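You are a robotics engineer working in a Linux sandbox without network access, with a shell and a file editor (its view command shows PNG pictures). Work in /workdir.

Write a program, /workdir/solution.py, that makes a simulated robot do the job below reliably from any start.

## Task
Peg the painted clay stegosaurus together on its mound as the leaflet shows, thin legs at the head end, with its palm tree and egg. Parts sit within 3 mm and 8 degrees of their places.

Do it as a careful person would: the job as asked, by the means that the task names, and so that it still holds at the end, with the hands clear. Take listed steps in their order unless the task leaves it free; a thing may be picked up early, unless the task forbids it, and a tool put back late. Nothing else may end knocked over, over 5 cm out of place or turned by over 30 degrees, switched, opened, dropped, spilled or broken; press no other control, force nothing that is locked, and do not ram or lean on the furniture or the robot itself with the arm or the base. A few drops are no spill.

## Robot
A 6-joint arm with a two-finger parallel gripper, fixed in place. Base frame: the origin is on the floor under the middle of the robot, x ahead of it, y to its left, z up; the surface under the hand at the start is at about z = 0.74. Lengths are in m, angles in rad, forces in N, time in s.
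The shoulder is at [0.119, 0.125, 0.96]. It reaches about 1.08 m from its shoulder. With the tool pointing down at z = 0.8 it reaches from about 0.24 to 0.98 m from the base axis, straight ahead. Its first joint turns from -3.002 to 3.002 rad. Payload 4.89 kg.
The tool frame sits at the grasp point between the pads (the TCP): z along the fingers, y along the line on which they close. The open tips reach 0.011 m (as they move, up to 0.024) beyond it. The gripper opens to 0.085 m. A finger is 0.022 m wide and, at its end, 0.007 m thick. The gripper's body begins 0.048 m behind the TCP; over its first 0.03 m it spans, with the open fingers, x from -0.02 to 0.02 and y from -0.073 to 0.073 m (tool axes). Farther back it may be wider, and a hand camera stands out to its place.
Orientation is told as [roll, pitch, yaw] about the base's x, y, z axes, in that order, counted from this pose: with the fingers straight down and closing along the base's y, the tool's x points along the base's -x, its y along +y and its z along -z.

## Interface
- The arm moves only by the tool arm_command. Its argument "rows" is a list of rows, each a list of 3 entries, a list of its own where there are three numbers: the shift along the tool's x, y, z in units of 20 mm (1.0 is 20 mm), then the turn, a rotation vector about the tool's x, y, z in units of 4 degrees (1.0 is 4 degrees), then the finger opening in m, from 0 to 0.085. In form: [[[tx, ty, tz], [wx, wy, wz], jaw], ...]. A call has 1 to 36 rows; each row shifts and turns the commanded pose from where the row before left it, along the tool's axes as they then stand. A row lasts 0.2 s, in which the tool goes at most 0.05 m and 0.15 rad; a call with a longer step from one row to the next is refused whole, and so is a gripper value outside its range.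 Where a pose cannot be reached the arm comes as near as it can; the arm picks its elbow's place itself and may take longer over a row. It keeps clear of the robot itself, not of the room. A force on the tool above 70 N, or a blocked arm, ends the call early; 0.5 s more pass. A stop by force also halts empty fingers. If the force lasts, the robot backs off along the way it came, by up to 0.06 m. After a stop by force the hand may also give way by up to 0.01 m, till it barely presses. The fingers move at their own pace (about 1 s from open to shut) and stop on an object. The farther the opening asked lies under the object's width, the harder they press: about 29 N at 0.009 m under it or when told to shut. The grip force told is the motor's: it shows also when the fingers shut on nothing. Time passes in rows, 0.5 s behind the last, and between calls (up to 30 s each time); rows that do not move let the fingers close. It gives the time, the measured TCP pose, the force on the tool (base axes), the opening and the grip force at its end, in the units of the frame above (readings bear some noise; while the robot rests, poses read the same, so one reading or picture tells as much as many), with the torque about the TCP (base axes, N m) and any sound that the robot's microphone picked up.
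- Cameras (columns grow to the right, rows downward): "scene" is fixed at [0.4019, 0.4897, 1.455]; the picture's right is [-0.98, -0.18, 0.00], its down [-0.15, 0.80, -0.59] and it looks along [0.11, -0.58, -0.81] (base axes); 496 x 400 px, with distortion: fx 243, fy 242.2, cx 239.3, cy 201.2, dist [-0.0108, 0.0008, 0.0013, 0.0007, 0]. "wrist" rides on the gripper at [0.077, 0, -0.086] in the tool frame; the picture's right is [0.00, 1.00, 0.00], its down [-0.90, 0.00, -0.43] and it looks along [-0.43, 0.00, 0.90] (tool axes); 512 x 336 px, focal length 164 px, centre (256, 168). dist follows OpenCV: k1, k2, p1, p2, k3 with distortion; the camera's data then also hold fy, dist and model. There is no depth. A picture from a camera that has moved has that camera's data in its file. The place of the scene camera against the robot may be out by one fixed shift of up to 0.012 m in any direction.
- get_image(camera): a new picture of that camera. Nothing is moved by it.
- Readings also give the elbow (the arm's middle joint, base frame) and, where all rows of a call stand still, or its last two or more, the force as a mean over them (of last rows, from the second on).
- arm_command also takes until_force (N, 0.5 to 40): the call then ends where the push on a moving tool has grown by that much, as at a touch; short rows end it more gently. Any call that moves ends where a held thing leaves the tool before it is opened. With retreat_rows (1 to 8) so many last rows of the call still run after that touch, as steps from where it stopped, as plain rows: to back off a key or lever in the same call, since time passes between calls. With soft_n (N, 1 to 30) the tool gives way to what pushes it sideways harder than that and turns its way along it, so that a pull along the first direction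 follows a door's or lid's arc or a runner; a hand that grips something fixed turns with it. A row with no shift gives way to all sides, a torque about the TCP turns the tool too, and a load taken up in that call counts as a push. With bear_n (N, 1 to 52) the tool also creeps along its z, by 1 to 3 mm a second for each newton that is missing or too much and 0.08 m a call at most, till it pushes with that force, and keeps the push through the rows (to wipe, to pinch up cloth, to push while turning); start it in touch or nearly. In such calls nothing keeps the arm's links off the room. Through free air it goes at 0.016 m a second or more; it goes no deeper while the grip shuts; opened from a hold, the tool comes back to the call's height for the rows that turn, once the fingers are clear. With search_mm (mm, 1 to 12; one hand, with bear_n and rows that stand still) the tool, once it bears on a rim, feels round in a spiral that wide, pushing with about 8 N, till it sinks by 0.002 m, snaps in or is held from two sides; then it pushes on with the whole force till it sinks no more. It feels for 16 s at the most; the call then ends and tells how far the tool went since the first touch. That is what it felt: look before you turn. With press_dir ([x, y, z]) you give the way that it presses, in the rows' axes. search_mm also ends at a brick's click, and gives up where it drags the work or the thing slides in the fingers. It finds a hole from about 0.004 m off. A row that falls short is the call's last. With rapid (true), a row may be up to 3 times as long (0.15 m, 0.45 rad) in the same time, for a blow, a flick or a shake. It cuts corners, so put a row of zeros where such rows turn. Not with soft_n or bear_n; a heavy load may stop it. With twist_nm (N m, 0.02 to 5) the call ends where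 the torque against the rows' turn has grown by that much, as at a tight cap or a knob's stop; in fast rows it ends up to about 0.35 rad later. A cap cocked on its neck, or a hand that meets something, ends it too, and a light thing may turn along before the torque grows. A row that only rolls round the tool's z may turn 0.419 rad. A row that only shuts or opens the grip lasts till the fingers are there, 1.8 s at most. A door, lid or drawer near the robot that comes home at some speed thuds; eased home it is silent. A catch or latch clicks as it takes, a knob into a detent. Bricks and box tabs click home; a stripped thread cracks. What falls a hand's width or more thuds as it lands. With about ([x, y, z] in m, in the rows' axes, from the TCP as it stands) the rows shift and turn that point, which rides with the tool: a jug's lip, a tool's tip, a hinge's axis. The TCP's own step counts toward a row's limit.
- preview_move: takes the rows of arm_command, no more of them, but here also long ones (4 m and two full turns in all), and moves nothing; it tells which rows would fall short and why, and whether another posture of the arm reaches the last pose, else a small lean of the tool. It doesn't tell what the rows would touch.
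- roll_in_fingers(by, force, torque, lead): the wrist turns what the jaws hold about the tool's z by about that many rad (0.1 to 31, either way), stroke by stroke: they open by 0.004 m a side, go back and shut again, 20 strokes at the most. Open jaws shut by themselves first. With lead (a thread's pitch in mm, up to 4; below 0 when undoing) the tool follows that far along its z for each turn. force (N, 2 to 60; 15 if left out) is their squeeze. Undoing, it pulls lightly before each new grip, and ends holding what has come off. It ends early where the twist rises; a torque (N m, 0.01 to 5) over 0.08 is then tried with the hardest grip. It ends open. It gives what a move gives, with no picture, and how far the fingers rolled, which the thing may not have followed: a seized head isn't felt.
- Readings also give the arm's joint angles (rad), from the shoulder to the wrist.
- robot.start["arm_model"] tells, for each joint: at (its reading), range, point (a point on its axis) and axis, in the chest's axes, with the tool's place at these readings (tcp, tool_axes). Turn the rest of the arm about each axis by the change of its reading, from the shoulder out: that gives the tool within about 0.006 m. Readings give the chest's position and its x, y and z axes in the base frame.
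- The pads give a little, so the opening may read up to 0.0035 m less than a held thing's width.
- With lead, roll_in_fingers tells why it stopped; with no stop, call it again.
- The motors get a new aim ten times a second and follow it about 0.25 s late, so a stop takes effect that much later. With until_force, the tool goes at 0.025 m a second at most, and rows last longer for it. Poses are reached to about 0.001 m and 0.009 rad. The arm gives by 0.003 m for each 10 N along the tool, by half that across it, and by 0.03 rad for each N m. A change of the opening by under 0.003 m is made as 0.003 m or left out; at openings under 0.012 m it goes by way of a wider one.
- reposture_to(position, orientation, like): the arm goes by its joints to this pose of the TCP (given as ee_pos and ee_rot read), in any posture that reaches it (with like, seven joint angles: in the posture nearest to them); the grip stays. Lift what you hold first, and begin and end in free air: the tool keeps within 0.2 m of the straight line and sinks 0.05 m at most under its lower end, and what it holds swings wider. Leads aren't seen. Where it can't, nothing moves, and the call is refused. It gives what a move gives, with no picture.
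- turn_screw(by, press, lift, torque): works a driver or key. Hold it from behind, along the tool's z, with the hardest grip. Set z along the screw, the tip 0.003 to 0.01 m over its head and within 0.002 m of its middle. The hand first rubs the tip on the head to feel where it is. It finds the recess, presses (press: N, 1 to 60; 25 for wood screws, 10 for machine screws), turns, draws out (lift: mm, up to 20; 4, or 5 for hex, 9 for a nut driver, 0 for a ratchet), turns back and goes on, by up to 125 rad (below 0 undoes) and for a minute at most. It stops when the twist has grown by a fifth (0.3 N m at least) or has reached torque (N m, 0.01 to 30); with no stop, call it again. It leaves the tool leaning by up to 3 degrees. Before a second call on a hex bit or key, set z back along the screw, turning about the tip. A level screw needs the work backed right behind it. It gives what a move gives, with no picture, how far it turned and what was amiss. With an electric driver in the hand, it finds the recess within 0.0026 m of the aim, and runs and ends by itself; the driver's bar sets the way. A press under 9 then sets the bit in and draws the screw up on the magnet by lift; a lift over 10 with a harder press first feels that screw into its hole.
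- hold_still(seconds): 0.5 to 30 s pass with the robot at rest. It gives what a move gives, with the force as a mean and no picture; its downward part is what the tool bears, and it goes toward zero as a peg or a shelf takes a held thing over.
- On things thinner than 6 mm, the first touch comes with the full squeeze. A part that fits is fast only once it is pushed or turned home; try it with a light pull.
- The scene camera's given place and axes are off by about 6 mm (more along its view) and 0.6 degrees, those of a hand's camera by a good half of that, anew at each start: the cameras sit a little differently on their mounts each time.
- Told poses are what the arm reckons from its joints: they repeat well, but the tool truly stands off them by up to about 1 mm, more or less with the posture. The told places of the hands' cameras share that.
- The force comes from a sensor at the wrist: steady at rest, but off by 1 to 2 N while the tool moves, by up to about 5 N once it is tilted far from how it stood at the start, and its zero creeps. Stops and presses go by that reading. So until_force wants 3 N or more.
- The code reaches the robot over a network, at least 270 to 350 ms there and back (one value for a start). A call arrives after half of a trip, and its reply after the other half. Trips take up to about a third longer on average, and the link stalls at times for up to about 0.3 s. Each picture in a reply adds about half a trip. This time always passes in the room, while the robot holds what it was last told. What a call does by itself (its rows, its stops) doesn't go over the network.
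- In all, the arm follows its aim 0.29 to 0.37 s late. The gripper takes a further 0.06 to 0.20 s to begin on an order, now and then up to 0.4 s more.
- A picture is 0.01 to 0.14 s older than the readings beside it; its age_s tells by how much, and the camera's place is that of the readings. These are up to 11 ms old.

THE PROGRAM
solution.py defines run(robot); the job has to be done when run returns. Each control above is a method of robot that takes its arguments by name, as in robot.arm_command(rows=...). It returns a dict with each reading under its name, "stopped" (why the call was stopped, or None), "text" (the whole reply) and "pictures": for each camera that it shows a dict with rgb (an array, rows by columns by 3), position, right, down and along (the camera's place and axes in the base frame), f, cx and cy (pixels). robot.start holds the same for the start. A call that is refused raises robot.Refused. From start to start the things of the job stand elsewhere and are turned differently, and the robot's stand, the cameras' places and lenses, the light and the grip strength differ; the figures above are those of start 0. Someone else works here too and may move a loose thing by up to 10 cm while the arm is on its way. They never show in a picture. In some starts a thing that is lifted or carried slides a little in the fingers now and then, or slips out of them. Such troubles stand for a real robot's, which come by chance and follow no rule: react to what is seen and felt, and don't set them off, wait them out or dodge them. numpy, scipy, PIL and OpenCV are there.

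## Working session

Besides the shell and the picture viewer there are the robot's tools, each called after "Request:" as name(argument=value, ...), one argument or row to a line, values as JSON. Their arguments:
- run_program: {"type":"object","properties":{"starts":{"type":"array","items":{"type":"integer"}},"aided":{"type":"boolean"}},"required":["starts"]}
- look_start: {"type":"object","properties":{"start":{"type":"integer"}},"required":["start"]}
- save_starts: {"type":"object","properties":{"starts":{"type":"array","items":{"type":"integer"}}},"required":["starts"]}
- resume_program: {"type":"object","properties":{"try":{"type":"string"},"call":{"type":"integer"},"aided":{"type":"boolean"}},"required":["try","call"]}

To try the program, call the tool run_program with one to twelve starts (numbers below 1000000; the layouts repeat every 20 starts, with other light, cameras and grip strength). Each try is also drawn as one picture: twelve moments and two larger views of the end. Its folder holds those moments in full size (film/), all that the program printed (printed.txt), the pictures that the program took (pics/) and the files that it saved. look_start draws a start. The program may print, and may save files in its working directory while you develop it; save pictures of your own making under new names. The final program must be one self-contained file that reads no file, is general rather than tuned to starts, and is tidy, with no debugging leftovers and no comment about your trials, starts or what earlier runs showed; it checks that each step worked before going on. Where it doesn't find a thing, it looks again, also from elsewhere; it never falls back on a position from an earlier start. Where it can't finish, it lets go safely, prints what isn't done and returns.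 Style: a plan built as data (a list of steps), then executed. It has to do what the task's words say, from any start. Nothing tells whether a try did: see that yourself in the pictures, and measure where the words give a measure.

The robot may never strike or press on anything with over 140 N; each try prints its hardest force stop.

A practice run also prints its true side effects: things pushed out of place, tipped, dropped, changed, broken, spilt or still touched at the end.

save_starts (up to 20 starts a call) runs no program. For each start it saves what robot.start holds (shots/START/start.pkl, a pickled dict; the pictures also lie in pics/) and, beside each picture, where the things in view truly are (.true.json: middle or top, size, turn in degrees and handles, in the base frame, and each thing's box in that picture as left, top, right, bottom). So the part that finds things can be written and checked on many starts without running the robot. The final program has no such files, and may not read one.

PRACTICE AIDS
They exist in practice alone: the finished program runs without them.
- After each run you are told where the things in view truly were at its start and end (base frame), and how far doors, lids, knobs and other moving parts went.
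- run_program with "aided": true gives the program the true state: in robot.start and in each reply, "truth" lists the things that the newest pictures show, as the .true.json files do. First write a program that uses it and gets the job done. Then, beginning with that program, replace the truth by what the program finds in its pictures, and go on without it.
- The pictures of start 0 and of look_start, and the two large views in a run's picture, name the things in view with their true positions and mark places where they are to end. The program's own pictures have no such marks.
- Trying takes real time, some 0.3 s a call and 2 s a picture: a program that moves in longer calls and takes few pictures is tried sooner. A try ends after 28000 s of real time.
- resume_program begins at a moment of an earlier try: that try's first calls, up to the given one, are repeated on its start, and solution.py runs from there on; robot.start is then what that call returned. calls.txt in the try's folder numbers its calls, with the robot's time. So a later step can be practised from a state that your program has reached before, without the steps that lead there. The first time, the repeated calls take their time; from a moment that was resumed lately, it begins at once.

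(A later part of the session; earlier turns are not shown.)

```bash
cd /workdir; cat src/d_vision.py
```

```text
# ---------------------------------------------------------------------------------------------
# Pictures
# ---------------------------------------------------------------------------------------------

# How much a pixel looks like each paint, from log(R/G), log(G/B) and its brightest channel.
PAINTS = {
    "green": lambda a, b, v: ramp(a, -0.03, -0.12) * ramp(b, 0.02, 0.11),
    "blue": lambda a, b, v: ramp(a, -0.03, -0.09) * ramp(b, 0.08, 0.02) * ramp(v, 50, 80),
    "red": lambda a, b, v: ramp(a, 0.33, 0.5) * ramp(a - 1.6 * b, 0, 0.15),
    "orange": lambda a, b, v: (ramp(a + b, 0.72, 0.97) * ramp(a - 0.36 * b, 0, 0.08)
                               * ramp(1.6 * b - a, 0, 0.15) * ramp(v, 60, 100)),
    "yellow": lambda a, b, v: (ramp(b, 0.42, 0.6) * ramp(0.36 * b - a, 0, 0.08)
                               * ramp(a, -0.12, -0.05) * ramp(v, 45, 80)),
    "cream": lambda a, b, v: ramp(a + b, 0.42, 0.32) * ramp(a + b, 0.06, 0.14) * ramp(a, -0.05, 0) * ramp(v, 55, 85),
    "bark": lambda a, b, v: ramp(a, 0.22, 0.3) * ramp(v, 150, 115),
    "wood": lambda a, b, v: ramp(a, 0.03, 0.08) * ramp(b, 0.12, 0.18) * ramp(b, 0.6, 0.5) * ramp(v, 90, 120),
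}
WOOD_TINT = np.array([0.205, 0.275])
EDGE_OFFSETS = np.arange(-9, 9.01, 0.5)
EDGE_METRIC = np.array([[0.2, 0.2, 0.2], [1, -1, 0], [0, 0.7, -0.7]], np.float32).T


def sample(image, uv):
    """The image at these pixel places (an array of rows by columns by 2)."""
    uv = np.clip(uv, -1e4, 1e4).astype(np.float32)
    return cv2.remap(image, uv[..., 0], uv[..., 1], cv2.INTER_LINEAR)


def told_camera_pose(picture):
    axes = np.array([picture["right"], picture["down"], picture["along"]], float).T
    return pose(picture["position"], Rotation.from_matrix(axes).as_matrix())


class Camera:
    """The wrist camera: its told place on the tool, and the error of that which calibration finds."""

    def __init__(self, mount):
        self.mount = mount
        self.error = np.eye(4)
        self.tint = np.zeros(2)

    def place_on_tool(self):
        return self.mount @ self.error


class View:
    """One wrist picture, with the pose of the tool and the opening of the fingers."""

    def __init__(self, picture, camera, opening):
        self.camera, self.opening = camera, opening
        self.held = []
        self.rgb = np.asarray(picture["rgb"], np.float32)
        self.size = np.array(self.rgb.shape[1::-1])
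        self.focal = np.array([picture["f"], picture.get("fy", picture["f"])])
        self.centre = np.array([picture["cx"], picture["cy"]]) - 0.5
        self.told = told_camera_pose(picture)
        self.tool = self.told @ inverse(camera.mount)
        soft = cv2.GaussianBlur(self.rgb, (0, 0), 0.6) + 6
        self.chroma = np.log(soft[..., :2] / soft[..., 1:])
        self.bright = soft.max(2)
        self.masks = {}
        self.pads = self.cover([apply(self.tool, box_corners([box])) for box in finger_boxes(opening)[1:3]])

    @property
    def eye(self):
        return self.told @ self.camera.error

    def paint(self, name):
        if name not in self.masks:
            a, b = np.moveaxis(self.chroma - self.camera.tint, 2, 0)
            self.masks[name] = PAINTS[name](a, b, self.bright).astype(np.float32)
        return self.masks[name]

    def project(self, points, eye=None):
        q = apply(inverse(self.eye if eye is None else eye), points)
        return q[..., :2] / np.maximum(q[..., 2:], MM) * self.focal + self.centre

    def on_plane(self, uv, z):
        """Where the rays of these pixels meet the level plane at height z."""
        eye = self.eye
        rays = np.c_[(uv - self.centre) / self.focal, np.ones(len(uv))] @ eye[:3, :3].T
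        return eye[:3, 3] + rays * ((z - eye[2, 3]) / np.minimum(rays[:, 2], -1e-3))[:, None]

    def sees(self, points, margin=8):
        """Which points lie in the picture and not behind the hand."""
        uv = self.project(points)
        inside = ((uv > margin) & (uv < self.size - 1 - margin)).all(1)
        start = self.camera.place_on_tool()[:3, 3]
        rays = apply(inverse(self.tool), points) - start
        rays[abs(rays) < 1e-9] = 1e-9
        for low, high in finger_boxes(self.opening):
            a, b = (low - start) / rays, (high - start) / rays
            enter, leave = np.minimum(a, b).max(1), np.maximum(a, b).min(1)
            inside &= ~((enter < leave) & (enter < 0.985) & (leave > 0))
        return inside

    def cover(self, solids, grow=0):
        """The mask of the pixels that these convex solids take up."""
        mask = np.zeros(self.rgb.shape[:2], np.uint8)
        for points in solids:
            if apply(inverse(self.eye), points)[:, 2].min() > 5 * MM:
                hull = cv2.convexHull(np.round(self.project(points) * 8).astype(np.int32))
                cv2.fillConvexPoly(mask, hull, 1, shift=3)
        return cv2.dilate(mask, np.ones((2 * grow + 1, 2 * grow + 1), np.uint8))

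    def hand_mask(self):
        boxes = finger_boxes(self.opening)
        return self.cover([apply(self.tool, box_corners([box])) for box in boxes], grow=3)

    def edges(self, uv, normals, paint, reach):
        """Search along each normal for the paint's edge: its offset, a weight, and if all is paint."""
        lines = uv[:, None] + EDGE_OFFSETS[None, :, None] * normals[:, None]
        colours = sample(self.rgb, lines)
        offsets = EDGE_OFFSETS[4:-4]
        blind = np.zeros(len(uv), bool)
        if paint == "hole":
            light = colours.sum(2) + 15
            gate = ramp(1 - light[:, 1:-7] / light[:, 7:-1], 0.15, 0.4)
        elif paint == "peg":
            wooden = ramp(sample(self.chroma[..., 0], lines), 0.04, 0.12)
            gate = 0.7 * wooden[:, 1:-7]
        else:
            member = sample(self.paint(paint), lines)
            gate = np.clip(member[:, :-8] - member[:, 8:], 0, 1)
            middle = len(EDGE_OFFSETS) // 2
            blind = member[:, middle - 4:middle + 8].min(1) > 0.5
        slope = np.linalg.norm((colours[:, 6:-2] - colours[:, 2:-6]) @ EDGE_METRIC, axis=2)
        peak = np.zeros(slope.shape, bool)
        peak[:, 1:-1] = (slope[:, 1:-1] >= slope[:, :-2]) & (slope[:, 1:-1] > slope[:, 2:])
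        score = gate * slope * peak * np.exp(-0.5 * (offsets / reach) ** 2) * (abs(offsets) <= 2 * reach)
        best, row = np.clip(score.argmax(1), 1, len(offsets) - 2), np.arange(len(uv))
        before, top, after = slope[row, best - 1], slope[row, best], slope[row, best + 1]
        fine = np.clip(0.5 * (before - after) / np.minimum(before - 2 * top + after, -1e-6), -0.5, 0.5)
        weights = gate[row, best] * ramp(top, 5, 20) * (score[row, best] > 0)
        return offsets[best] + 0.5 * fine, weights, blind

    def dark_spots(self):
        """The middles of the small dark spots that lie on wood or clay."""
        light = self.rgb.max(2)
        around = cv2.medianBlur(light.astype(np.uint8), 15).astype(np.float32)
        wooden = cv2.blur(self.paint("wood"), (15, 15))
        dark = np.clip(1 - light / np.maximum(around, 30), 0, 1)
        count, labels, stats, _ = cv2.connectedComponentsWithStats((dark > 0.27).astype(np.uint8))
        spots = []
        for label in range(1, count):
            left, top, width, height, area = stats[label]
            if not 3 <= area <= 160 or max(width, height) > 2.2 * min(width, height) + 1 or min(left, top) < 2:
                continue
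            window = np.s_[top - 1:top + height + 1, left - 1:left + width + 1]
            near = cv2.dilate((labels[window] == label).astype(np.uint8), np.ones((3, 3), np.uint8))
            weights = ramp(dark[window], 0.1, 0.6) * near
            if wooden[window].mean() > 0.45:
                v, u = np.indices(weights.shape)
                spots.append(np.array([(weights * u).sum(), (weights * v).sum()]) / weights.sum() + (left - 1, top - 1))
        return np.array(spots).reshape(-1, 2)


# ---------------------------------------------------------------------------------------------
# Measuring a part: its outline is fitted to the edges in the pictures
# ---------------------------------------------------------------------------------------------

Fit = namedtuple("Fit", "pose support seen error")


def hull_sides(corners):
    """The sides of a convex polygon: their vectors, lengths and outward normals."""
    sides = np.roll(corners, -1, 0) - corners
    lengths = np.maximum(np.linalg.norm(sides, axis=1), 1e-9)
    return sides, lengths, np.c_[sides[:, 1], -sides[:, 0]] / lengths[:, None]


def outline(view, kind, T, floor, others):
    """Per piece: the paint, the points of its visible outline, their pixels and their normals."""
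    eye = view.eye
    hulls = []
    for piece in kind.pieces:
        points = apply(T, piece.points)
        if piece.paint is None or (points - eye[:3, 3]).dot(eye[:3, 2]).min() < 0.015:
            continue
        if piece.paint == "hole" and (T[:3, :3] @ piece.normal) @ unit(eye[:3, 3] - points.mean(0)) < 0.45:
            continue
        uv = view.project(points)
        order = cv2.convexHull(uv.astype(np.float32), returnPoints=False)[:, 0]
        hulls.append((piece.paint, points[order], uv[order]) + hull_sides(uv[order]))
    for index, (paint, points, corners, sides, lengths, normals) in enumerate(hulls):
        if lengths.sum() > 3000:
            continue
        ends = np.cumsum(lengths)
        along = np.arange(0.3, ends[-1], 1.5)
        side = np.searchsorted(ends, along)
        share = (1 - (ends[side] - along) / lengths[side])[:, None]
        spots = points[side] * (1 - share) + np.roll(points, -1, 0)[side] * share
        uv, normal = view.project(spots), normals[side]
        keep = view.sees(spots) & (spots[:, 2] > floor) & (sample(view.pads, (uv + normal)[None])[0] == 0)
        for other, (other_paint, other_points, other_corners, _, _, other_normals) in enumerate(hulls):
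            if other == index or "hole" in (paint, other_paint):
                continue
            outside = ((uv + 1.5 * normal) @ other_normals.T - (other_corners * other_normals).sum(1)).max(1) > 0
            if paint == "peg":
                nearer = np.linalg.norm(spots - eye[:3, 3], axis=1) < np.linalg.norm(
                    other_points - eye[:3, 3], axis=1).min() + 2 * MM
                outside |= nearer
            keep &= outside
        for thing in others:
            keep[keep] = ~thing.hides(eye[:3, 3], spots[keep])
        if keep.any():
            yield paint, spots[keep], uv[keep], normal[keep]


def fit(kind, guess, views, spread, frame=None, floor=-np.inf, others=(), reaches=(3, 2, 1.2, 1.2), in_hand=False):
    """The pose that best explains the pictures.

    spread: how far it may be from the guess, in mm along and degrees about the axes of the frame.
    floor, others: what lies under this height or behind these things is hidden.
    in_hand: poses are told in the tool's frame, so that pictures from different places agree.
    """
    frame = pose(apply(guess, kind.middle)) if frame is None else frame
    prior = 1 / (np.array(spread, float) * np.repeat([MM, DEG], 3)) ** 2
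    change = np.zeros(6)

    def moved():
        return frame @ pose(change[:3]) @ turn(change[3:]) @ inverse(frame) @ guess

    for reach in reaches:
        T, found = moved(), []
        for view in views:
            base = view.tool if in_hand else np.eye(4)
            for paint, spots, uv, normal in outline(view, kind, base @ T, floor, list(others) + view.held):
                offsets, weights, blind = view.edges(uv, normal, paint, reach)
                found.append((view, base, apply(inverse(base @ T), spots), uv + offsets[:, None] * normal,
                              normal, weights, blind, np.full(len(uv), paint != "peg")))
        if not found:
            return Fit(guess, 0.0, 0, np.inf)
        weights, blind, painted = (np.concatenate([item[k] for item in found]) for k in (5, 6, 7))
        trust = weights / 0.3 ** 2 / max(1.0, weights.sum() / (14 * len(views)))
        for _ in range(3):
            T, misses, slopes = moved(), [], []
            for view, base, spots, target, normal, *_ in found:
                eye, axes = view.eye, base @ frame
                world = apply(base @ T, spots)
                q = apply(inverse(eye), world)
                pull = normal * view.focal / q[:, 2:]
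                pull = np.c_[pull, -(pull * q[:, :2]).sum(1) / q[:, 2]] @ eye[:3, :3].T @ axes[:3, :3]
                misses.append(((view.project(world) - target) * normal).sum(1))
                slopes.append(np.c_[pull, np.cross(apply(inverse(axes), world) - change[:3], pull)])
            miss, slope = np.concatenate(misses), np.vstack(slopes)
            robust = trust / (1 + (miss / (0.4 * reach)) ** 2)
            change -= np.linalg.solve(slope.T @ (slope * robust[:, None]) + np.diag(prior),
                                      slope.T @ (robust * miss) + prior * change)
    agrees = (weights > 0.15) & (abs(miss) < 1.0) & painted
    counted = max((painted & (agrees | ~blind)).sum(), 0.5 * painted.sum(), 1)
    error = np.sqrt(np.mean(miss[agrees] ** 2)) if agrees.any() else np.inf
    return Fit(moved(), agrees.sum() / counted, int(painted.sum()), error)


# ---------------------------------------------------------------------------------------------
# Finding things: pictures are laid on a level plane and matched with footprints
# ---------------------------------------------------------------------------------------------

class Area:
    """A level rectangle, as a grid of cells."""

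    def __init__(self, frame, half_size, cell=1.5 * MM):
        self.frame, self.half_size, self.cell = frame, np.asarray(half_size), cell
        xs, ys = (np.arange(-half, half, cell) for half in half_size)
        x, y = np.meshgrid(xs, ys)
        self.points = apply(frame, np.dstack([x, y, np.zeros_like(x)]))

    def lay(self, view, image, z):
        """An image of this view, as it falls on the area at height z."""
        points = self.points.copy()
        points[..., 2] = z
        return sample(image, view.project(points))

    def holds(self, point, margin=0.0):
        return (abs(apply(inverse(self.frame), point)[:2]) < self.half_size + margin).all()


def find_board(view):
    """The largest wooden patch at table height, as an Area; None if there is none."""
    z = TABLE_GUESS + BOARD_THICKNESS
    area = Area(pose((*view.tool[:2, 3], z)), (0.45, 0.65), 4 * MM)
    wood = (area.lay(view, view.paint("wood"), z) > 0.5).astype(np.uint8)
    wood = cv2.morphologyEx(wood, cv2.MORPH_OPEN, np.ones((3, 3), np.uint8))
    wood = cv2.morphologyEx(wood, cv2.MORPH_CLOSE, np.ones((3, 3), np.uint8))
    count, labels, stats, _ = cv2.connectedComponentsWithStats(wood)
    if count < 2 or stats[1:, 4].max() * area.cell ** 2 < 0.05:
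        return None
    patch = area.points[labels == 1 + stats[1:, 4].argmax()][:, :2]
    middle, size, angle = cv2.minAreaRect(patch.astype(np.float32))
    yaw = angle * DEG + (np.pi / 2 if size[0] > size[1] else 0)
    yaw = (yaw + np.pi / 2) % np.pi - np.pi / 2
    return Area(flat_pose(*middle, z, yaw), np.sort(size) / 2)


def wood_tint(view, board):
    """The camera's colour cast, from the board's wood."""
    z = board.frame[2, 3]
    wood = (board.lay(view, view.paint("wood"), z) > 0.9) & (board.lay(view, view.rgb.max(2), z) < 240)
    if wood.sum() < 500:
        return np.zeros(2)
    return np.clip(np.median(board.lay(view, view.chroma, z)[wood], axis=0) - WOOD_TINT, -0.08, 0.08)


def find_mound(view, z):
    """The mound's pose, from the pattern of its five peg holes near height z; None if unseen."""
    spots = view.on_plane(view.dark_spots(), z)
    seen, holes = spots[:, 0] + 1j * spots[:, 1], MOUND_HOLES[:, 0] + 1j * MOUND_HOLES[:, 1]
    best = (3 * MM, None, None)
    for first, last in permutations(seen, 2):
        factor = (last - first) / (holes[4] - holes[0])
        if abs(abs(factor) - 1) < 0.15:
            misses = abs((first + (holes - holes[0]) * factor)[:, None] - seen).min(1)
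            if misses.max() < best[0]:
                best = (misses.max(), first - holes[0] * factor, factor)
    _, middle, factor = best
    if middle is None:
        return None
    eye = view.eye[:3, 3]
    return flat_pose(*(eye + ([middle.real, middle.imag, z] - eye) / abs(factor)), np.angle(factor))


def calibrate(camera, views, mound):
    """Set the camera's error from pictures of the mound's holes; give the mound's pose and the misfit."""
    spots = [view.dark_spots() for view in views]
    state = np.r_[np.zeros(6), mound[:3, 3], heading(mound)]

    def expected(state, view):
        eye = view.told @ pose(state[:3]) @ turn(state[3:6])
        return view.project(apply(flat_pose(*state[6:]), MOUND_HOLES), eye)

    def misses(state, pairs):
        pixels = [(expected(state, view)[holes] - uv).ravel() / 0.2 for view, holes, uv in pairs]
        return np.concatenate(pixels + [state[:3] / (3 * MM), state[3:6] / (0.4 * DEG)])

    for slack in (16, 3):
        pairs = []
        for view, seen in zip(views, spots):
            wanted = expected(state, view)
            shifts = (seen[None] - wanted[:, None]).reshape(-1, 2)
            shifts = shifts[np.linalg.norm(shifts, axis=1) < slack]
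            if len(shifts):
                gaps = np.linalg.norm(wanted[None, :, None] + shifts[:, None, None] - seen, axis=3)
                gaps = gaps[np.minimum(gaps.min(2), 3).sum(1).argmin()]
                holes = np.flatnonzero(gaps.min(1) < 2.5)
                if len(holes) >= 3:
                    pairs.append((view, holes, seen[gaps.argmin(1)[holes]]))
        if len(pairs) < 4:
            return None, np.inf
        result = least_squares(misses, state, args=(pairs,), loss="soft_l1", x_scale=MM)
        state = result.x
    camera.error = pose(state[:3]) @ turn(state[3:6])
    return flat_pose(*state[6:]), 0.2 * np.median(abs(result.fun[:-6]))


def footprint(kind, T, floor, cell):
    """A pattern that answers 1 to the painted footprint of a part at this pose, its middle at the centre."""
    middle = apply(T, kind.middle)
    shapes = [apply(T, piece.points) for piece in kind.pieces if piece.paint == kind.paint]
    shapes = [(points[points[:, 2] > floor] - middle)[:, :2] / cell for points in shapes]
    half = int(max(abs(points).max() for points in shapes if len(points))) + 7
    inside = np.zeros((2 * half + 1, 2 * half + 1), np.uint8)
    for points in shapes:
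        if len(points):
            cv2.fillConvexPoly(inside, cv2.convexHull(np.round((points + half) * 8).astype(np.int32)), 1, shift=3)
    distance = cv2.distanceTransform(1 - inside, cv2.DIST_L2, 3)
    ring = (distance > 1.5) & (distance < 6)
    return (inside / inside.sum() - ring / ring.sum()).astype(np.float32)


def propose(kind, rest, floor, area, views, taken, count):
    """Likely poses of a part that lies like rest, but anywhere in the area and turned any way.

    taken: per view, the mask of the pixels that other things take up.
    """
    heights = np.concatenate([apply(rest, piece.points)[:, 2] for piece in kind.pieces if piece.paint == kind.paint])
    low, high = max(heights.min(), floor), heights.max()
    levels = [(low + high) / 2] if high - low < 0.07 else np.linspace(low + 0.015, high - 0.015, 4)
    votes, voters = 0.0, 0.0
    for (view, blocked), z in product(zip(views, taken), levels):
        free = (1 - blocked).astype(np.float32)
        votes = votes + area.lay(view, view.paint(kind.paint) * free, z)
        voters = voters + area.lay(view, free, z)
    plan = (votes / np.maximum(voters, 0.7 * len(levels)) * (voters > 0.5)) ** 2
    upright = rest[2, 2] > 0.99
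    if upright and kind.symmetry == 0:
        yaws = [0.0]
    else:
        yaws = np.arange(0, 2 * np.pi / (kind.symmetry if upright else 1) - 1e-6, 11.25 * DEG)
    turned = [turn(Z * yaw) @ rest for yaw in yaws]
    scores = np.array([cv2.filter2D(plan, -1, footprint(kind, T, floor, area.cell), borderType=cv2.BORDER_CONSTANT)
                       for T in turned])
    best, poses = scores.max(0), []
    for _ in range(count):
        row, column = np.unravel_index(best.argmax(), best.shape)
        if best[row, column] < 0.12:
            break
        T = turn(Z * heading(area.frame)) @ turned[scores[:, row, column].argmax()]
        T[:2, 3] += area.points[row, column, :2] - apply(T, kind.middle)[:2]
        poses.append(T)
        cv2.circle(best, (int(column), int(row)), int(0.015 / area.cell), 0.0, -1)
    return poses
```

```bash
cd /workdir; cat src/e_arm.py src/f_plan.py src/g_scene.py
```

```text
# ---------------------------------------------------------------------------------------------
# The arm
# ---------------------------------------------------------------------------------------------

MAX_ROWS = 36
MAX_YAW = 125 * DEG

# The arm reaches its poses in whole steps of about this length and angle.
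GRID, NOTCH = 1.08 * MM, 0.009


def tool_pose(place, yaw=0.0, pitch=0.0):
    """A pose of the tool: fingers down, pitched about the closing line, then turned about the vertical."""
    return pose(place) @ turn(Z * yaw) @ turn(Y * pitch) @ DOWN


def yaw_and_lean(tool):
    """A tool pose's turn about the vertical, and the rotation vector of its lean before that turn."""
    _, _, z, w = Rotation.from_matrix((tool @ DOWN)[:3, :3]).as_quat()
    yaw = (2 * np.arctan2(z, w) + np.pi) % (2 * np.pi) - np.pi
    return yaw, rotvec(turn(-Z * yaw) @ tool @ DOWN)


def between(start, goal, shares):
    """Tool poses on the straight way; the wrist never turns through its back."""
    (yaw_a, lean_a), (yaw_b, lean_b) = yaw_and_lean(start), yaw_and_lean(goal)
    return [pose(start[:3, 3] + share * (goal - start)[:3, 3]) @ turn(Z * (yaw_a + share * (yaw_b - yaw_a)))
            @ turn(lean_a + share * (lean_b - lean_a)) @ DOWN for share in shares]


def separation(start, goal):
    """The length of that way and the angle turned along it."""
    (yaw_a, lean_a), (yaw_b, lean_b) = yaw_and_lean(start), yaw_and_lean(goal)
    return np.linalg.norm((goal - start)[:3, 3]), np.hypot(yaw_b - yaw_a, np.linalg.norm(lean_b - lean_a))


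def shifted(T, shift):
    return pose(shift) @ T


def nudged(T, nudge):
    """A pose shifted by the first three numbers and turned about its origin by the last three."""
    return pose(nudge[:3]) @ turn(nudge[3:], T[:3, 3]) @ T


def whole_steps(tool, goal, point, inward):
    """The nudge of whole steps that best brings a point of the tool onto its line to the goal.

    The shift does the coarse part; a notch of lean moves the point by less and does the rest.
    """
    across = np.eye(3) - np.outer(inward, inward)
    miss, askew = apply(goal, point) - apply(tool, point), rotvec(goal @ inverse(tool))
    options = []
    for notches in product((0, -1, 1), repeat=3):
        lean = np.array(notches) * NOTCH
        rest = across @ (miss - np.cross(lean, tool[:3, :3] @ point))
        shift = np.round(rest / GRID) * GRID
        cost = (np.linalg.norm(across @ (rest - shift)) + 1.2 * np.sum((askew - lean) ** 2)
                + 0.12 * MM * (lean.any() or shift.any()) + 0.02 * MM * np.count_nonzero(lean))
        options.append((cost, np.r_[shift, lean]))
    return min(options, key=lambda option: option[0])[1]


class Arm:
    """Moves the tool through poses; keeps the latest readings, and as aim the pose that was commanded."""

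    def __init__(self, robot):
        self.robot, self.reading = robot, robot.start
        self.aim, self.jaw = self.pose, min(self.width, WIDE_OPEN)
        self.camera = Camera(inverse(self.pose) @ told_camera_pose(robot.start["pictures"]["wrist"]))

    @property
    def pose(self):
        axes = Rotation.from_euler("xyz", self.reading["ee_rot"]).as_matrix()
        return pose(self.reading["ee_pos"], axes) @ DOWN

    @property
    def width(self):
        return self.reading["grip_width"]

    @property
    def force(self):
        return np.array(self.reading["ft_force"], float)

    def follow(self, legs, rest=1, **options):
        """Go along legs, each a goal and the shift per row; False if the arm was stopped on the way."""
        rows = []
        for goal, pace in legs:
            length, angle = separation(self.aim, goal)
            count = int(np.ceil(max(length / pace, angle / min(0.13, 6 * pace)) - 1e-3))
            steps = np.r_[0.5, np.ones(count - 1), 0.5] if count > 1 else np.ones(count)
            for T in between(self.aim, goal, np.cumsum(steps) / max(count, 1)):
                step, self.aim = inverse(self.aim) @ T, T
                rows.append([(step[:3, 3] / 0.02).tolist(), (rotvec(step) / (4 * DEG)).tolist(), self.jaw])
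        rows += [[[0, 0, 0], [0, 0, 0], self.jaw]] * rest
        for first in range(0, len(rows), MAX_ROWS):
            self.reading = self.robot.arm_command(rows=rows[first:first + MAX_ROWS], **options)
            if self.reading["stopped"]:
                self.aim = self.pose
                return False
        length, angle = separation(self.aim, self.pose)
        if length > 6 * MM or angle > 3 * DEG:
            self.aim = self.pose
            return False
        return True

    def feel(self, goals, force):
        """Go slowly through these poses till the push grows by this force; True if it did not."""
        return self.follow([(goal, 4 * MM) for goal in goals], rest=1, until_force=force)

    def grip(self, opening):
        self.jaw = float(np.clip(opening, 0, WIDE_OPEN))
        self.follow([])

    def look(self):
        return View(self.robot.get_image(camera="wrist")["pictures"]["wrist"], self.camera, self.width)
# ---------------------------------------------------------------------------------------------
# The plan, in the order of the leaflet
# ---------------------------------------------------------------------------------------------

class Step:
    """Put a part of this kind on its host: seat and way are in the host's frame.

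    depth: how far the peg goes in. press: whether the host bears a push once the peg is home.
    """

    def __init__(self, name, kind, host, seat, way=-Z, depth=12.0, press=True):
        self.name, self.kind, self.host, self.way, self.press = name, kind, host, way, press
        self.seat, self.depth = pose(np.array(seat) * MM), depth * MM
        reach = kind.points @ way
        self.tip = kind.points[reach > reach.max() - 0.1 * MM].mean(0)
        self.level = way[2] == 0
        self.hover = self.depth + (5 if self.level else 14) * MM


PLAN = [
    Step("front right leg", THIN_LEG, "mound", (30, -15.5, -12)),
    Step("hind right leg", THICK_LEG, "mound", (-30, -15.5, -12)),
    Step("front left leg", THIN_LEG, "mound", (30, 15.5, -12)),
    Step("hind left leg", THICK_LEG, "mound", (-30, 15.5, -12)),
    Step("body", BODY, "mound", (0, 0, 34), depth=10),
    Step("head", HEAD, "body", (71.8, 0, 2.2), way=-X, depth=17.3),
    Step("tail", TAIL, "body", (-71.8, 0, 2.7), way=X, depth=17.5),
    Step("front yellow plate", YELLOW_PLATE, "body", (52, 0, 36), depth=14.4),
    Step("front orange plate", ORANGE_PLATE, "body", (27, 0, 43.2)),
    Step("red plate", RED_PLATE, "body", (0, 0, 45)),
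    Step("hind orange plate", ORANGE_PLATE, "body", (-27, 0, 43.2)),
    Step("hind yellow plate", YELLOW_PLATE, "body", (-52, 0, 36), depth=14.4),
    Step("inner tail spike", SPIKE, "tail", (-48, 0, 9.7), depth=11, press=False),
    Step("outer tail spike", SPIKE, "tail", (-76, 0, 5.6), depth=11, press=False),
    Step("egg", EGG, "mound", (75, 36, -7), depth=7),
    Step("palm trunk", TRUNK, "mound", (-82, -43, -12)),
    Step("palm crown", CROWN, "palm trunk", (0, 0, 112), depth=9),
]

# How far a pegged part may stand from where it was last seen: mm along, degrees about its own axes.
PLAY = {MOUND: (1, 1, 0.05, 0.01, 0.01, 0.3), BODY: (1.5, 1, 0.2, 0.4, 0.4, 0.7),
        TAIL: (1.5, 1, 0.4, 1, 1, 1), TRUNK: (0.5, 0.5, 0.2, 1, 1, 0.01)}
# ---------------------------------------------------------------------------------------------
# What is known of the table, and what the hand has to keep clear of
# ---------------------------------------------------------------------------------------------

GOOD_SUPPORT = 0.55


class Obstacles:
    """Points on things, and on the ground, which is what the work stands on."""

    def __init__(self, things, ground, floor):
        self.things, self.ground, self.floor = things, ground, floor

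    def gaps(self, tool, boxes, held=None):
        """How far the hand, with what it holds, is from things and from the ground at this pose."""
        lowest = apply(tool, box_corners(boxes))[:, 2].min()
        if held:
            lowest = min(lowest, apply(tool @ held.pose, held.kind.points)[:, 2].min())
        gaps = []
        for points in (self.things, self.ground):
            points = apply(inverse(tool), points[points[:, 2] > lowest - 0.02])
            gaps.append(min(box_clearance(boxes, points),
                            held.kind.gap(apply(inverse(held.pose), points)) if held else np.inf))
        return np.array([gaps[0], min(gaps[1], lowest - self.floor)])


class Scene:
    """The board, the loose parts with their racks, and the parts that are in place, by name."""

    def __init__(self, board):
        self.board, self.loose, self.racks, self.placed = board, [], [], {}

    @property
    def floor(self):
        return self.board.frame[2, 3]

    def things(self, but=()):
        return [thing for thing in self.loose + list(self.placed.values()) if thing not in but]

    def parts(self, but=()):
        return [thing for thing in self.things(but) if thing.kind is not MOUND]

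    def obstacles(self, but=(), host=None):
        """A host counts as ground. A leaning fence behind the board stands for the leaflet."""
        depth, length = self.board.half_size
        fence = apply(self.board.frame, [[depth + 0.02 + 0.4 * z, y, z] for z in np.arange(0, 0.2, 0.01)
                                         for y in np.arange(-length, length, 0.01)])
        skins = [(thing.kind in (MOUND, RACK) or thing is host, apply(thing.pose, thing.kind.skin))
                 for thing in self.things(but) + self.racks]
        return Obstacles(np.vstack([fence] + [skin for low, skin in skins if not low]),
                         np.vstack([np.zeros((0, 3))] + [skin for low, skin in skins if low]), self.floor)

    def seat(self, step):
        return self.placed[step.host].pose @ step.seat

    def measure(self, part, views, slack, reaches=(3, 2, 1.2, 1.2)):
        """Fit a part that stands on the board or in its rack; slack is in mm."""
        spin = 0.01 if part.kind.symmetry == 0 else 2 * slack
        return fit(part.kind, part.pose, views, (slack, slack, 0.2, 0.05, 0.05, spin), reaches=reaches,
                   floor=self.floor + (RACK_HEIGHT if part.kind.stand else 0) + MM, others=self.parts(but=[part]))

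    def find(self, kind, views, wanted=1):
        """Up to so many standing parts of this kind that are not known yet, the surest first."""
        known = [points for thing in self.parts() for points in thing.solids()]
        taken = [view.hand_mask() | view.cover(known, grow=1) for view in views]
        rest = pose(Z * (self.floor + kind.stand))
        guesses = propose(kind, rest, self.floor + kind.stand + kind.sunk, self.board, views, taken, wanted + 3)
        if kind.symmetry == 1:
            guesses += [turn(Z * np.pi, apply(T, kind.paint_middle)) @ T for T in guesses]
        fits = []
        for T in guesses:
            middle = apply(T, kind.middle)
            near = sorted((view for view in views if view.sees(middle[None])[0]),
                          key=lambda view: np.linalg.norm(view.eye[:3, 3] - middle))[:3]
            fits.append(self.measure(Thing(kind, T), near, 4, reaches=(4, 3, 2, 1.2, 1.2)))
        found = []
        for result in sorted(fits, key=lambda result: -result.support):
            part = Thing(kind, result.pose)
            apart = all(other.kind.gap(apply(inverse(other.pose), part.middle[None])) > 2 * MM
                        for other in found + self.parts())
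            if result.support > GOOD_SUPPORT and apart and len(found) < wanted:
                found.append(part)
        return found

    def missing(self):
        """The kinds that are not all known, each with the number that lacks."""
        known = [thing.kind for thing in self.things()]
        return [(kind, CONTENTS.count(kind) - known.count(kind)) for kind in dict.fromkeys(CONTENTS)
                if CONTENTS.count(kind) > known.count(kind)]
```

```bash
cd /workdir; cat src/h_job.py; cat dev/hooks.py
```

```text
# ---------------------------------------------------------------------------------------------
# The job
# ---------------------------------------------------------------------------------------------

OVERVIEWS = [(0.65, 0.1, 1.06), (0.72, 0.1, 1.12), (0.55, -0.2, 1.1), (0.55, 0.4, 1.1)]
CEILING = 1.1
TRAVEL_GAP = 12 * MM
FAST, CARRY, SLOW = 0.04, 0.03, 0.005
TOUCH, LEAD_IN = 3.0, 5.0
TRIES = 4

# Where to try next, in mm across the way in, when a peg meets the rim of its hole.
SEARCH = [(0, 0), (0, 0), (1.4, 0), (-1.4, 0), (0, 1.3), (0, -1.3), (2.8, 0), (-2.8, 0),
          (1.4, 1.3), (-1.4, 1.3), (1.4, -1.3), (-1.4, -1.3)]

# A way to do a step: the tool's pose on the part, the part's turn on its seat, and its skew on entering.
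Way = namedtuple("Way", "grasp spin skew")


class Unfinished(Exception):
    """The job cannot go on."""


class Retry(Exception):
    """This try at a step has failed."""


def at_height(T, z):
    return shifted(T, Z * (z - T[2, 3]))


def pick_opening(kind):
    return min(kind.width + 15 * MM, WIDE_OPEN)


def release_opening(kind):
    return max(kind.width + 8 * MM, 16 * MM)


def rise_over(thing, tool):
    """How far the tool has to rise for the finger tips to clear the thing."""
    tips = apply(tool, box_corners(finger_boxes(thing.kind.width)))[:, 2].min()
    return apply(thing.pose, thing.kind.points)[:, 2].max() - tips + TRAVEL_GAP


def crowding(gaps):
    """What it costs to have the hand this near to things and to the ground."""
    if gaps.min() < 0.5 * MM:
        return np.inf
    return np.maximum(np.array([5.5, 2.5]) - gaps / MM, 0) @ (0.7, 1.5)


def grasps(kind):
    """Poses of the tool on a part, each with a cost: upright and central ones are cheapest."""
    yaws = np.arange(0, 360, {0: 15, 8: 45}.get(kind.symmetry, 180)) * DEG
    pegs = [piece.points.mean(0) for piece in kind.pieces if piece.paint == "peg"]
    for yaw, pitch, slide, higher in product(yaws, (0, -8, 8, -16, 16, -24, 24), (0, -3, 3), (0, 1.5)):
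        grasp = (tool_pose(kind.grip_point + Z * higher * MM, yaw, pitch * DEG)
                 @ pose((slide * MM, 0, kind.overlap - tip_reach(kind.width))))
        peg_hidden = any((peg - kind.grip_point) @ grasp[:3, 0] < -0.02 for peg in pegs)
        yield abs(pitch) / 8 + abs(slide) / 3 + higher / 2 + 6 * peg_hidden, grasp


class Job:
    def __init__(self, robot):
        self.arm = Arm(robot)
        self.scene = None
        self.held = None

    # Moving about

    def travel(self, goal, opening=None, first=()):
        """Go up, across at the lowest clear height, and down; first are legs to begin with."""
        arm = self.arm
        start = first[-1][0] if first else arm.aim
        boxes = hand_boxes(arm.width)
        if opening is not None:
            arm.jaw = opening
            boxes = np.concatenate([boxes, finger_boxes(opening)])
        obstacles = self.scene.obstacles()
        length, angle = separation(start, goal)
        shares = np.linspace(0, 1, int(max(length / 0.01, angle / 0.12)) + 2)
        height = max(start[2, 3], goal[2, 3])
        for share in shares:
            T = between(start, goal, [share])[0]
            while height < CEILING and obstacles.gaps(at_height(T, height), boxes, self.held).min() < TRAVEL_GAP:
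                height += 5 * MM
        pace = CARRY if self.held else FAST
        legs = [(at_height(start, height), 0.02), (at_height(goal, height), pace), (goal, 0.015)]
        if not arm.follow(list(first) + legs):
            raise Retry("the arm was stopped on its way")

    def look(self):
        view = self.arm.look()
        if self.held:
            view.held = [Thing(self.held.kind, view.tool @ self.held.pose)]
        return view

    def look_at(self, point, yaw=0.0, pitch=0.0, distance=0.1):
        """A picture with the point before the open fingers, from farther off if the hand needs the room."""
        obstacles = self.scene.obstacles()
        tool = tool_pose(point, yaw, pitch) @ pose((-0.025, 0, -distance))
        while tool[2, 3] < CEILING and obstacles.gaps(tool, hand_boxes(WIDE_OPEN)).min() < TRAVEL_GAP + 5 * MM:
            tool = tool @ pose(-Z * 0.01)
        self.travel(tool, WIDE_OPEN)
        return self.look()

    # Looking things over

    def scan(self, height):
        """Pictures of the whole board, from this height over it."""
        board = self.scene.board
        ends = np.linspace(-1, 1, 5) * (board.half_size[1] - 0.08)
        places = [apply(board.frame, (0.025, y, height)) for y in ends]
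        if np.linalg.norm(places[-1] - self.arm.pose[:3, 3]) < np.linalg.norm(places[0] - self.arm.pose[:3, 3]):
            places.reverse()
        views = []
        for place in places:
            self.travel(tool_pose(place, heading(board.frame)), WIDE_OPEN)
            views.append(self.look())
        return views

    def find_board(self):
        self.arm.jaw = WIDE_OPEN
        for place in OVERVIEWS:
            self.arm.follow([(at_height(self.arm.aim, place[2]), FAST), (tool_pose(place), FAST)])
            view = self.look()
            board = find_board(view)
            if board:
                self.arm.camera.tint = wood_tint(view, board)
                return board
        raise Unfinished("the board was not found")

    def survey(self):
        """Find the board, the mound and the parts, and calibrate the camera on the mound."""
        scene = self.scene = Scene(self.find_board())
        views = []
        for height in (0.19, 0.16, 0.23):
            views += self.scan(height)
            sightings = [(find_mound(view, scene.floor + MOUND_HEIGHT), view) for view in views]
            sightings = [(T, view) for T, view in sightings if T is not None]
            if sightings:
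                break
        else:
            raise Unfinished("the mound was not found")
        T, _ = min(sightings, key=lambda item: np.linalg.norm(item[0][:3, 3] - item[1].eye[:3, 3]))
        mound = scene.placed["mound"] = Thing(MOUND, T)
        self.add_parts(views)
        least = 0.05 if not scene.missing() else 0.15
        across = heading(scene.board.frame)
        close = [self.look_at(mound.pose[:3, 3], across + yaw * DEG, pitch * DEG, least + more)
                 for yaw, pitch, more in [(90, 0, 0), (90, -20, 0.06), (0, -25, 0.04), (0, 0, 0),
                                          (-90, -20, 0.06), (-90, 0, 0)]]
        T, misfit = calibrate(self.arm.camera, close + views, mound.pose)
        if misfit > 0.5:
            raise Unfinished("the camera could not be calibrated")
        mound.pose = mound.home = T
        scene.board.frame[2, 3] = T[2, 3] - MOUND_HEIGHT
        scene.loose, scene.racks = [], []
        self.add_parts(views + close)

    def add_parts(self, views):
        scene = self.scene
        for kind, wanted in scene.missing():
            for part in scene.find(kind, views, wanted):
                scene.loose.append(part)
                if kind.stand:
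                    scene.racks.append(Thing(RACK, flat_pose(*part.pose[:2, 3], scene.floor,
                                                             heading(scene.board.frame))))

    def seek(self, kind, near=None):
        """Look for a part that is not where it was: around that place first, then all over."""
        scene = self.scene

        def lacking():
            return kind in dict(scene.missing())

        if near is not None:
            self.add_parts([self.look_at(near + side * Y, distance=0.16) for side in (-0.04, 0.04)])
        for height in (0.19, 0.16):
            if lacking():
                self.add_parts(self.scan(height))
        if lacking():
            raise Unfinished(f"a {kind.name} was not found")

    # One step

    def entry(self, step, way, left):
        """The part's pose on its way in, with this much left to go."""
        seat = self.scene.seat(step)
        skew = way.skew * ramp(left, step.depth - 7 * MM, step.depth - 2 * MM)
        return seat @ pose(-step.way * left) @ turn(Z * skew, step.tip) @ turn(Z * way.spin)

    def choose_skew(self, step):
        """The least skew with which a part passes its neighbours on a level way in."""
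        if not step.level:
            return 0.0
        points = self.scene.obstacles(but=[self.scene.placed[step.host]]).things

        def gap(skew):
            poses = [self.entry(step, Way(None, 0.0, skew), left) for left in np.linspace(0, step.hover, 10)]
            return min(min(step.kind.gap(apply(inverse(T), points)) for T in poses), 3 * MM)

        return max(np.array([0, 3, -3, 6, -6, 8, -8]) * DEG, key=gap)

    def choose_way(self, step, part):
        """The cheapest grasp that leaves the hand room both where the part is and where it goes."""
        kind, scene = step.kind, self.scene
        obstacles, seat = scene.obstacles(but=[part], host=scene.placed[step.host]), scene.seat(step)
        turned = heading(part.pose) - heading(seat)
        if kind.symmetry:
            spins = np.arange(kind.symmetry) * 2 * np.pi / kind.symmetry
        else:
            spins = turned + np.arange(4) * np.pi / 2
        options = []
        for (cost, grasp), spin in product(grasps(kind), spins):
            there, here = seat @ turn(Z * spin) @ grasp, part.pose @ grasp
            yaws = np.array([yaw_and_lean(here)[0], yaw_and_lean(there)[0]])
            if abs(yaws).max() < MAX_YAW:
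                cost += 3 * abs(yaws[0] - yaws[1]) + 0.3 * abs(yaws[1]) + 0.01 * yaws[1]
                cost += 0.8 * abs(np.sin(2 * (yaws[1] - heading(seat))))
                options.append((cost, grasp, spin, here, there))
        best = (np.inf, None)
        for cost, grasp, spin, here, there in sorted(options, key=lambda option: option[0]):
            if cost > best[0]:
                break
            total = cost + crowding(obstacles.gaps(there, hand_boxes(release_opening(kind))))
            if total < best[0]:
                total += crowding(obstacles.gaps(here, hand_boxes(pick_opening(kind))))
            if total < best[0]:
                best = (total, Way(grasp, spin, 0.0))
        if best[1] is None:
            raise Unfinished(f"there is no room for the hand at the {step.name}")
        return best[1]._replace(skew=self.choose_skew(step))

    def remeasure(self, part, views):
        """Measure a loose part anew; if it is no longer there, look for it and start the try again."""
        result = self.scene.measure(part, views, 2)
        if result.support < GOOD_SUPPORT:
            self.scene.loose.remove(part)
            self.arm.follow([(shifted(self.arm.aim, Z * rise_over(part, self.arm.pose)), 0.015)])
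            self.seek(part.kind, part.middle)
            raise Retry(f"the {part.kind.name} had moved")
        part.pose = result.pose

    def pick(self, part, way):
        """Take the part; gives the first leg of the way up."""
        arm, kind = self.arm, part.kind
        rise = Z * rise_over(part, part.pose @ way.grasp)
        self.travel(shifted(part.pose @ way.grasp, rise), pick_opening(kind))
        views = [self.look()]
        self.remeasure(part, views)
        target = part.pose @ way.grasp
        if not arm.feel([shifted(target, rise - Z * 5 * MM), target], TOUCH + 1):
            arm.follow([(shifted(arm.aim, rise), 0.015)])
            raise Retry(f"the fingers met something beside the {kind.name}")
        self.remeasure(part, views + [self.look()])
        closing = arm.pose[:3, 1]
        aside = (part.pose @ way.grasp - arm.pose)[:3, 3] @ closing * closing
        if np.linalg.norm(aside) > 0.6 * GRID:
            arm.follow([(shifted(arm.aim, np.round(aside / GRID) * GRID), SLOW)])
        in_hand = inverse(arm.pose) @ part.pose
        arm.grip(kind.width - 10 * MM)
        if not self.grips(kind):
            arm.grip(pick_opening(kind))
            arm.follow([(shifted(arm.aim, rise), 0.015)])
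            raise Retry(f"the fingers missed the {kind.name}")
        in_hand[1, 3] -= apply(in_hand, kind.grip_point)[1]
        self.scene.loose.remove(part)
        self.held = Thing(kind, in_hand)
        return shifted(arm.aim, Z * (kind.sunk + 4 * MM)), SLOW

    def grips(self, kind):
        return abs(self.arm.width - kind.width) < 3.5 * MM

    def check_hold(self):
        if not self.grips(self.held.kind):
            kind, place = self.held.kind, self.arm.pose[:3, 3]
            self.held = None
            self.seek(kind, np.r_[place[:2], self.scene.floor + MOUND_HEIGHT])
            raise Retry(f"the {kind.name} slipped out")

    def sight(self, step):
        """Measure the part in the hand and its host, in one picture."""
        held, host = self.held, self.scene.placed[step.host]
        view = self.arm.look()
        result = fit(held.kind, held.home, [view], (0.5, 0.1, 0.3, 0.2, 3, 0.2), in_hand=True,
                     frame=pose(apply(held.home, held.kind.grip_point)))
        moved = np.linalg.norm(apply(result.pose, step.tip) - apply(held.home, step.tip))
        held.pose = result.pose if result.support > 0.4 and (moved > 1.2 * MM or held.kind is SPIKE) else held.home
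        view.held = [Thing(held.kind, view.tool @ held.pose)]
        result = fit(host.kind, host.home, [view], PLAY[host.kind], frame=host.home,
                     others=self.scene.parts(but=[host]))
        if result.support > 0.4:
            host.pose = result.pose

    def push_in(self, step, way, offset):
        """One go at the hole, from the hovering pose; True once the part is home."""
        arm, host = self.arm, self.scene.placed[step.host]
        inward = host.pose[:3, :3] @ step.way
        first = Z if step.level else unit(np.cross(arm.pose[:3, 1], inward))
        shift = (offset[0] * first + offset[1] * np.cross(inward, first)) * MM
        tip, nudge = apply(self.held.pose, step.tip), np.zeros(6)

        def tool(left):
            return shifted(self.entry(step, way, left), shift) @ inverse(self.held.pose)

        def advance(lefts, force):
            arm.feel([nudged(tool(left), nudge) for left in lefts], force)
            return left_to_go() < lefts[-1] + 1.7 * MM

        def left_to_go():
            return (apply(tool(0), tip) - apply(arm.pose, tip)) @ inward

        def unhindered():
            return step.press or (free - arm.force) @ inward < 1.0

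        going = True
        for left in step.depth + np.array((4.4, 3.3, 2.2) if step.level else (6.5, 4.3, 2.2)) * MM:
            going = going and advance([left], TOUCH)
            correction = whole_steps(arm.pose, tool(left), tip, inward)
            if not correction.any():
                break
            nudge += correction
        free, straight = arm.force, step.depth - 7 * MM
        going = going and advance([step.depth + MM, step.depth - 2 * MM, step.depth - 5 * MM], LEAD_IN)
        if going and unhindered():
            beyond = (2.5 * MM if step.level else 1.5 * MM) if step.press else 0.0
            advance([straight, -beyond], TOUCH)
            if left_to_go() < 2 * MM and unhindered():
                if step.level and left_to_go() < -GRID:
                    arm.follow([(nudged(tool(0), nudge), SLOW)])
                return True
        lefts = [left for left in (straight, step.depth - 2 * MM) if left > left_to_go()] + [step.hover]
        arm.follow([(nudged(tool(left), nudge), SLOW) for left in lefts])
        return False

    def place(self, step, way, lift):
        arm = self.arm
        self.travel(self.entry(step, way, step.hover) @ inverse(self.held.pose), first=[lift])
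        for offset in SEARCH:
            self.check_hold()
            self.sight(step)
            if self.push_in(step, way, offset):
                break
        else:
            raise Unfinished(f"the {step.name} would not go in")
        part = Thing(step.kind, self.scene.placed[step.host].home @ step.seat @ turn(Z * way.spin))
        self.scene.placed[step.name], self.held = part, None
        arm.grip(release_opening(step.kind))
        arm.follow([(shifted(arm.aim, Z * rise_over(part, arm.pose)), 0.012)])
        if not self.sits(step, [self.look()]):
            del self.scene.placed[step.name]
            self.seek(step.kind, part.middle)
            raise Retry(f"the {step.name} did not stay")

    def sits(self, step, views):
        """Whether the pictures show the part on its seat."""
        part = self.scene.placed[step.name]
        spread = (1.5, 1.5, 0.5, 2, 2, 2 if part.kind.symmetry else 0.01)
        result = fit(part.kind, part.pose, views, spread, frame=part.pose, others=self.scene.parts(but=[part]))
        seat = self.scene.seat(step)
        if (result.support < 0.4 or np.linalg.norm((result.pose - seat)[:3, 3]) > 3 * MM
                or angle_between(result.pose[:3, 2], seat[:3, 2]) > 8 * DEG):
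            return False
        return True

    def carry_out(self, step):
        scene = self.scene
        for _ in range(TRIES):
            try:
                if not any(part.kind is step.kind for part in scene.loose):
                    self.seek(step.kind)
                part = min((part for part in scene.loose if part.kind is step.kind),
                           key=lambda part: np.linalg.norm(part.middle - scene.seat(step)[:3, 3]))
                way = self.choose_way(step, part)
                self.place(step, way, self.pick(part, way))
                return
            except Retry as trouble:
                print(f"{step.name}: {trouble}; trying again")
        raise Unfinished(f"the {step.name} could not be put in place")

    def withdraw(self):
        self.arm.follow([(at_height(self.arm.aim, max(self.arm.pose[2, 3], 1.0)), 0.02)])


def run(robot):
    job = Job(robot)
    try:
        job.survey()
        for step in PLAN:
            job.carry_out(step)
    except Unfinished as trouble:
        print(f"Stopped: {trouble}.")
    job.withdraw()
    undone = [step.name for step in PLAN if not job.scene or step.name not in job.scene.placed]
    print("Not done: " + ", ".join(undone) if undone else "The stegosaurus is complete.")


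# ======================= dev hooks (never in the final program) =======================
import pickle, time, sys, traceback
np.set_printoptions(precision=2, suppress=True, linewidth=220)
LOG = open('log.txt', 'w'); SHOTS = []; ST = {'job': None, 'step': ''}
def log(*a):
    print(*a, file=LOG); LOG.flush()
_print = print
def print(*a, **k):
    _print(*a, **k)
    if not k: log('PRINT', *a)
def ps(T):
    return '%s rv%s' % (np.round(T[:3, 3] * 1e3, 1), np.round(rotvec(T) / DEG, 1))
def now():
    return '%6.1f' % ST['job'].arm.reading['time']
_fit = fit
def fit(kind, guess, views, spread, *a, **k):
    r = _fit(kind, guess, views, spread, *a, **k)
    who = [f.name for f in traceback.extract_stack()[-4:-1]]
    if 'find' not in who or r.support > .4:
        c = kind.grip_point
        log('   fit', who[-2:], kind.name, 'hand' if k.get('in_hand') else '', 'v', [v.n for v in views], 'sup %.2f n %d err %.2f' % r[1:],
            'd', np.round((apply(r.pose, c) - apply(guess, c)) * 1e3, 2), np.round(rotvec(r.pose @ inverse(guess)) / DEG, 1), 'at', np.round(apply(r.pose, kind.middle) * 1e3, 1), 'hd %.1f' % (heading(r.pose) / DEG))
    return r
_look = Arm.look
def look(self):
    got = self.robot.get_image(camera='wrist'); pic = got['pictures']['wrist']
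    v = View(pic, self.camera, self.width); v.n = len(SHOTS); j = ST['job']
    sc = j.scene
    SHOTS.append(dict(pic=pic, w=self.width, ee=self.pose, step=ST['step'], who=[f.name for f in traceback.extract_stack()[-4:-1]], truth=got.get('truth'), time=self.reading['time'],
        held=j.held and (j.held.kind.name, j.held.pose.copy()), cam=(self.camera.mount, self.camera.error, self.camera.tint),
        scene=sc and dict(board=(sc.board.frame.copy(), sc.board.half_size), loose=[(t.kind.name, t.pose.copy()) for t in sc.loose], placed={n: (t.kind.name, t.pose.copy()) for n, t in sc.placed.items()})))
    tr = ''
    if got.get('truth') and ST['step']:
        key = ST['kind'].name.split()[-1]; p = self.pose[:3, 3]
        c = [t for t in got['truth'] if key in t['name']]
        if c:
            t = min(c, key=lambda t: np.linalg.norm(np.array(t['centre']) - p)); tr = 'TRUTH %s %s yaw %s tilt %s' % (t['name'], t['centre'], t['yaw'], t['tilt'])
    log(now(), 'look', v.n, tr)
    return v
Arm.look = look
_follow = Arm.follow
def follow(self, legs, rest=1, **o):
    ok = _follow(self, legs, rest, **o); who = [f.name for f in traceback.extract_stack()[-3:-1]]
    y, l = yaw_and_lean(self.pose)
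    log(now(), '/'.join(who), np.round(self.pose[:3, 3] * 1e3, 1), 'yaw %.0f' % (y / DEG), 'lean', np.round(l[:2] / DEG, 1), 'e', np.round((self.pose - (legs[-1][0] if legs else self.aim))[:3, 3] * 1e3, 1), 'F', self.force, 'w %.1f' % (self.width * 1e3),
        '' if ok else 'STOP ' + str(self.reading['stopped'])[:40 if ST.setdefault('n', []).append(1) or len(ST['n']) > 1 else 400], self.reading.get('sound') or self.reading.get('sounds') or '')
    return ok
Arm.follow = follow
_carry = Job.carry_out
def carry_out(self, step):
    ST['step'] = step.name; ST['kind'] = step.kind; log('=====', step.name, 'cpu %.1f' % time.process_time())
    if step.name == STOP_AT: raise Unfinished('dev stop')
    _carry(self, step)
Job.carry_out = carry_out
_init = Job.__init__
def init(self, robot):
    ST['job'] = self; _init(self, robot)
Job.__init__ = init
_cal = calibrate
def calibrate(camera, views, mound):
    T, e = _cal(camera, views, mound)
    log('calibrated', None if T is None else ps(T), e, ps(camera.error), 'tint', camera.tint); return T, e
_way = Job.choose_way
def choose_way(self, step, part):
    w = _way(self, step, part); log('   way', ps(w.grasp @ DOWN), 'spin %.0f skew %.0f' % (w.spin / DEG, w.skew / DEG)); return w
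Job.choose_way = choose_way
_ws = whole_steps
def whole_steps(tool, goal, point, inward):
    n = _ws(tool, goal, point, inward); log('   tip miss', np.round((apply(goal, point) - apply(tool, point)) * 1e3, 2), 'steps', np.round(n[:3] / GRID), np.round(n[3:] / NOTCH)); return n
Job.whole_steps = None
_run = run
def run(robot):
    try:
        _run(robot)
    except Exception:
        log(traceback.format_exc()); _print(traceback.format_exc())
    finally:
        log('cpu %.1f' % time.process_time())
        pickle.dump(SHOTS, open('shots.pkl', 'wb'))
```

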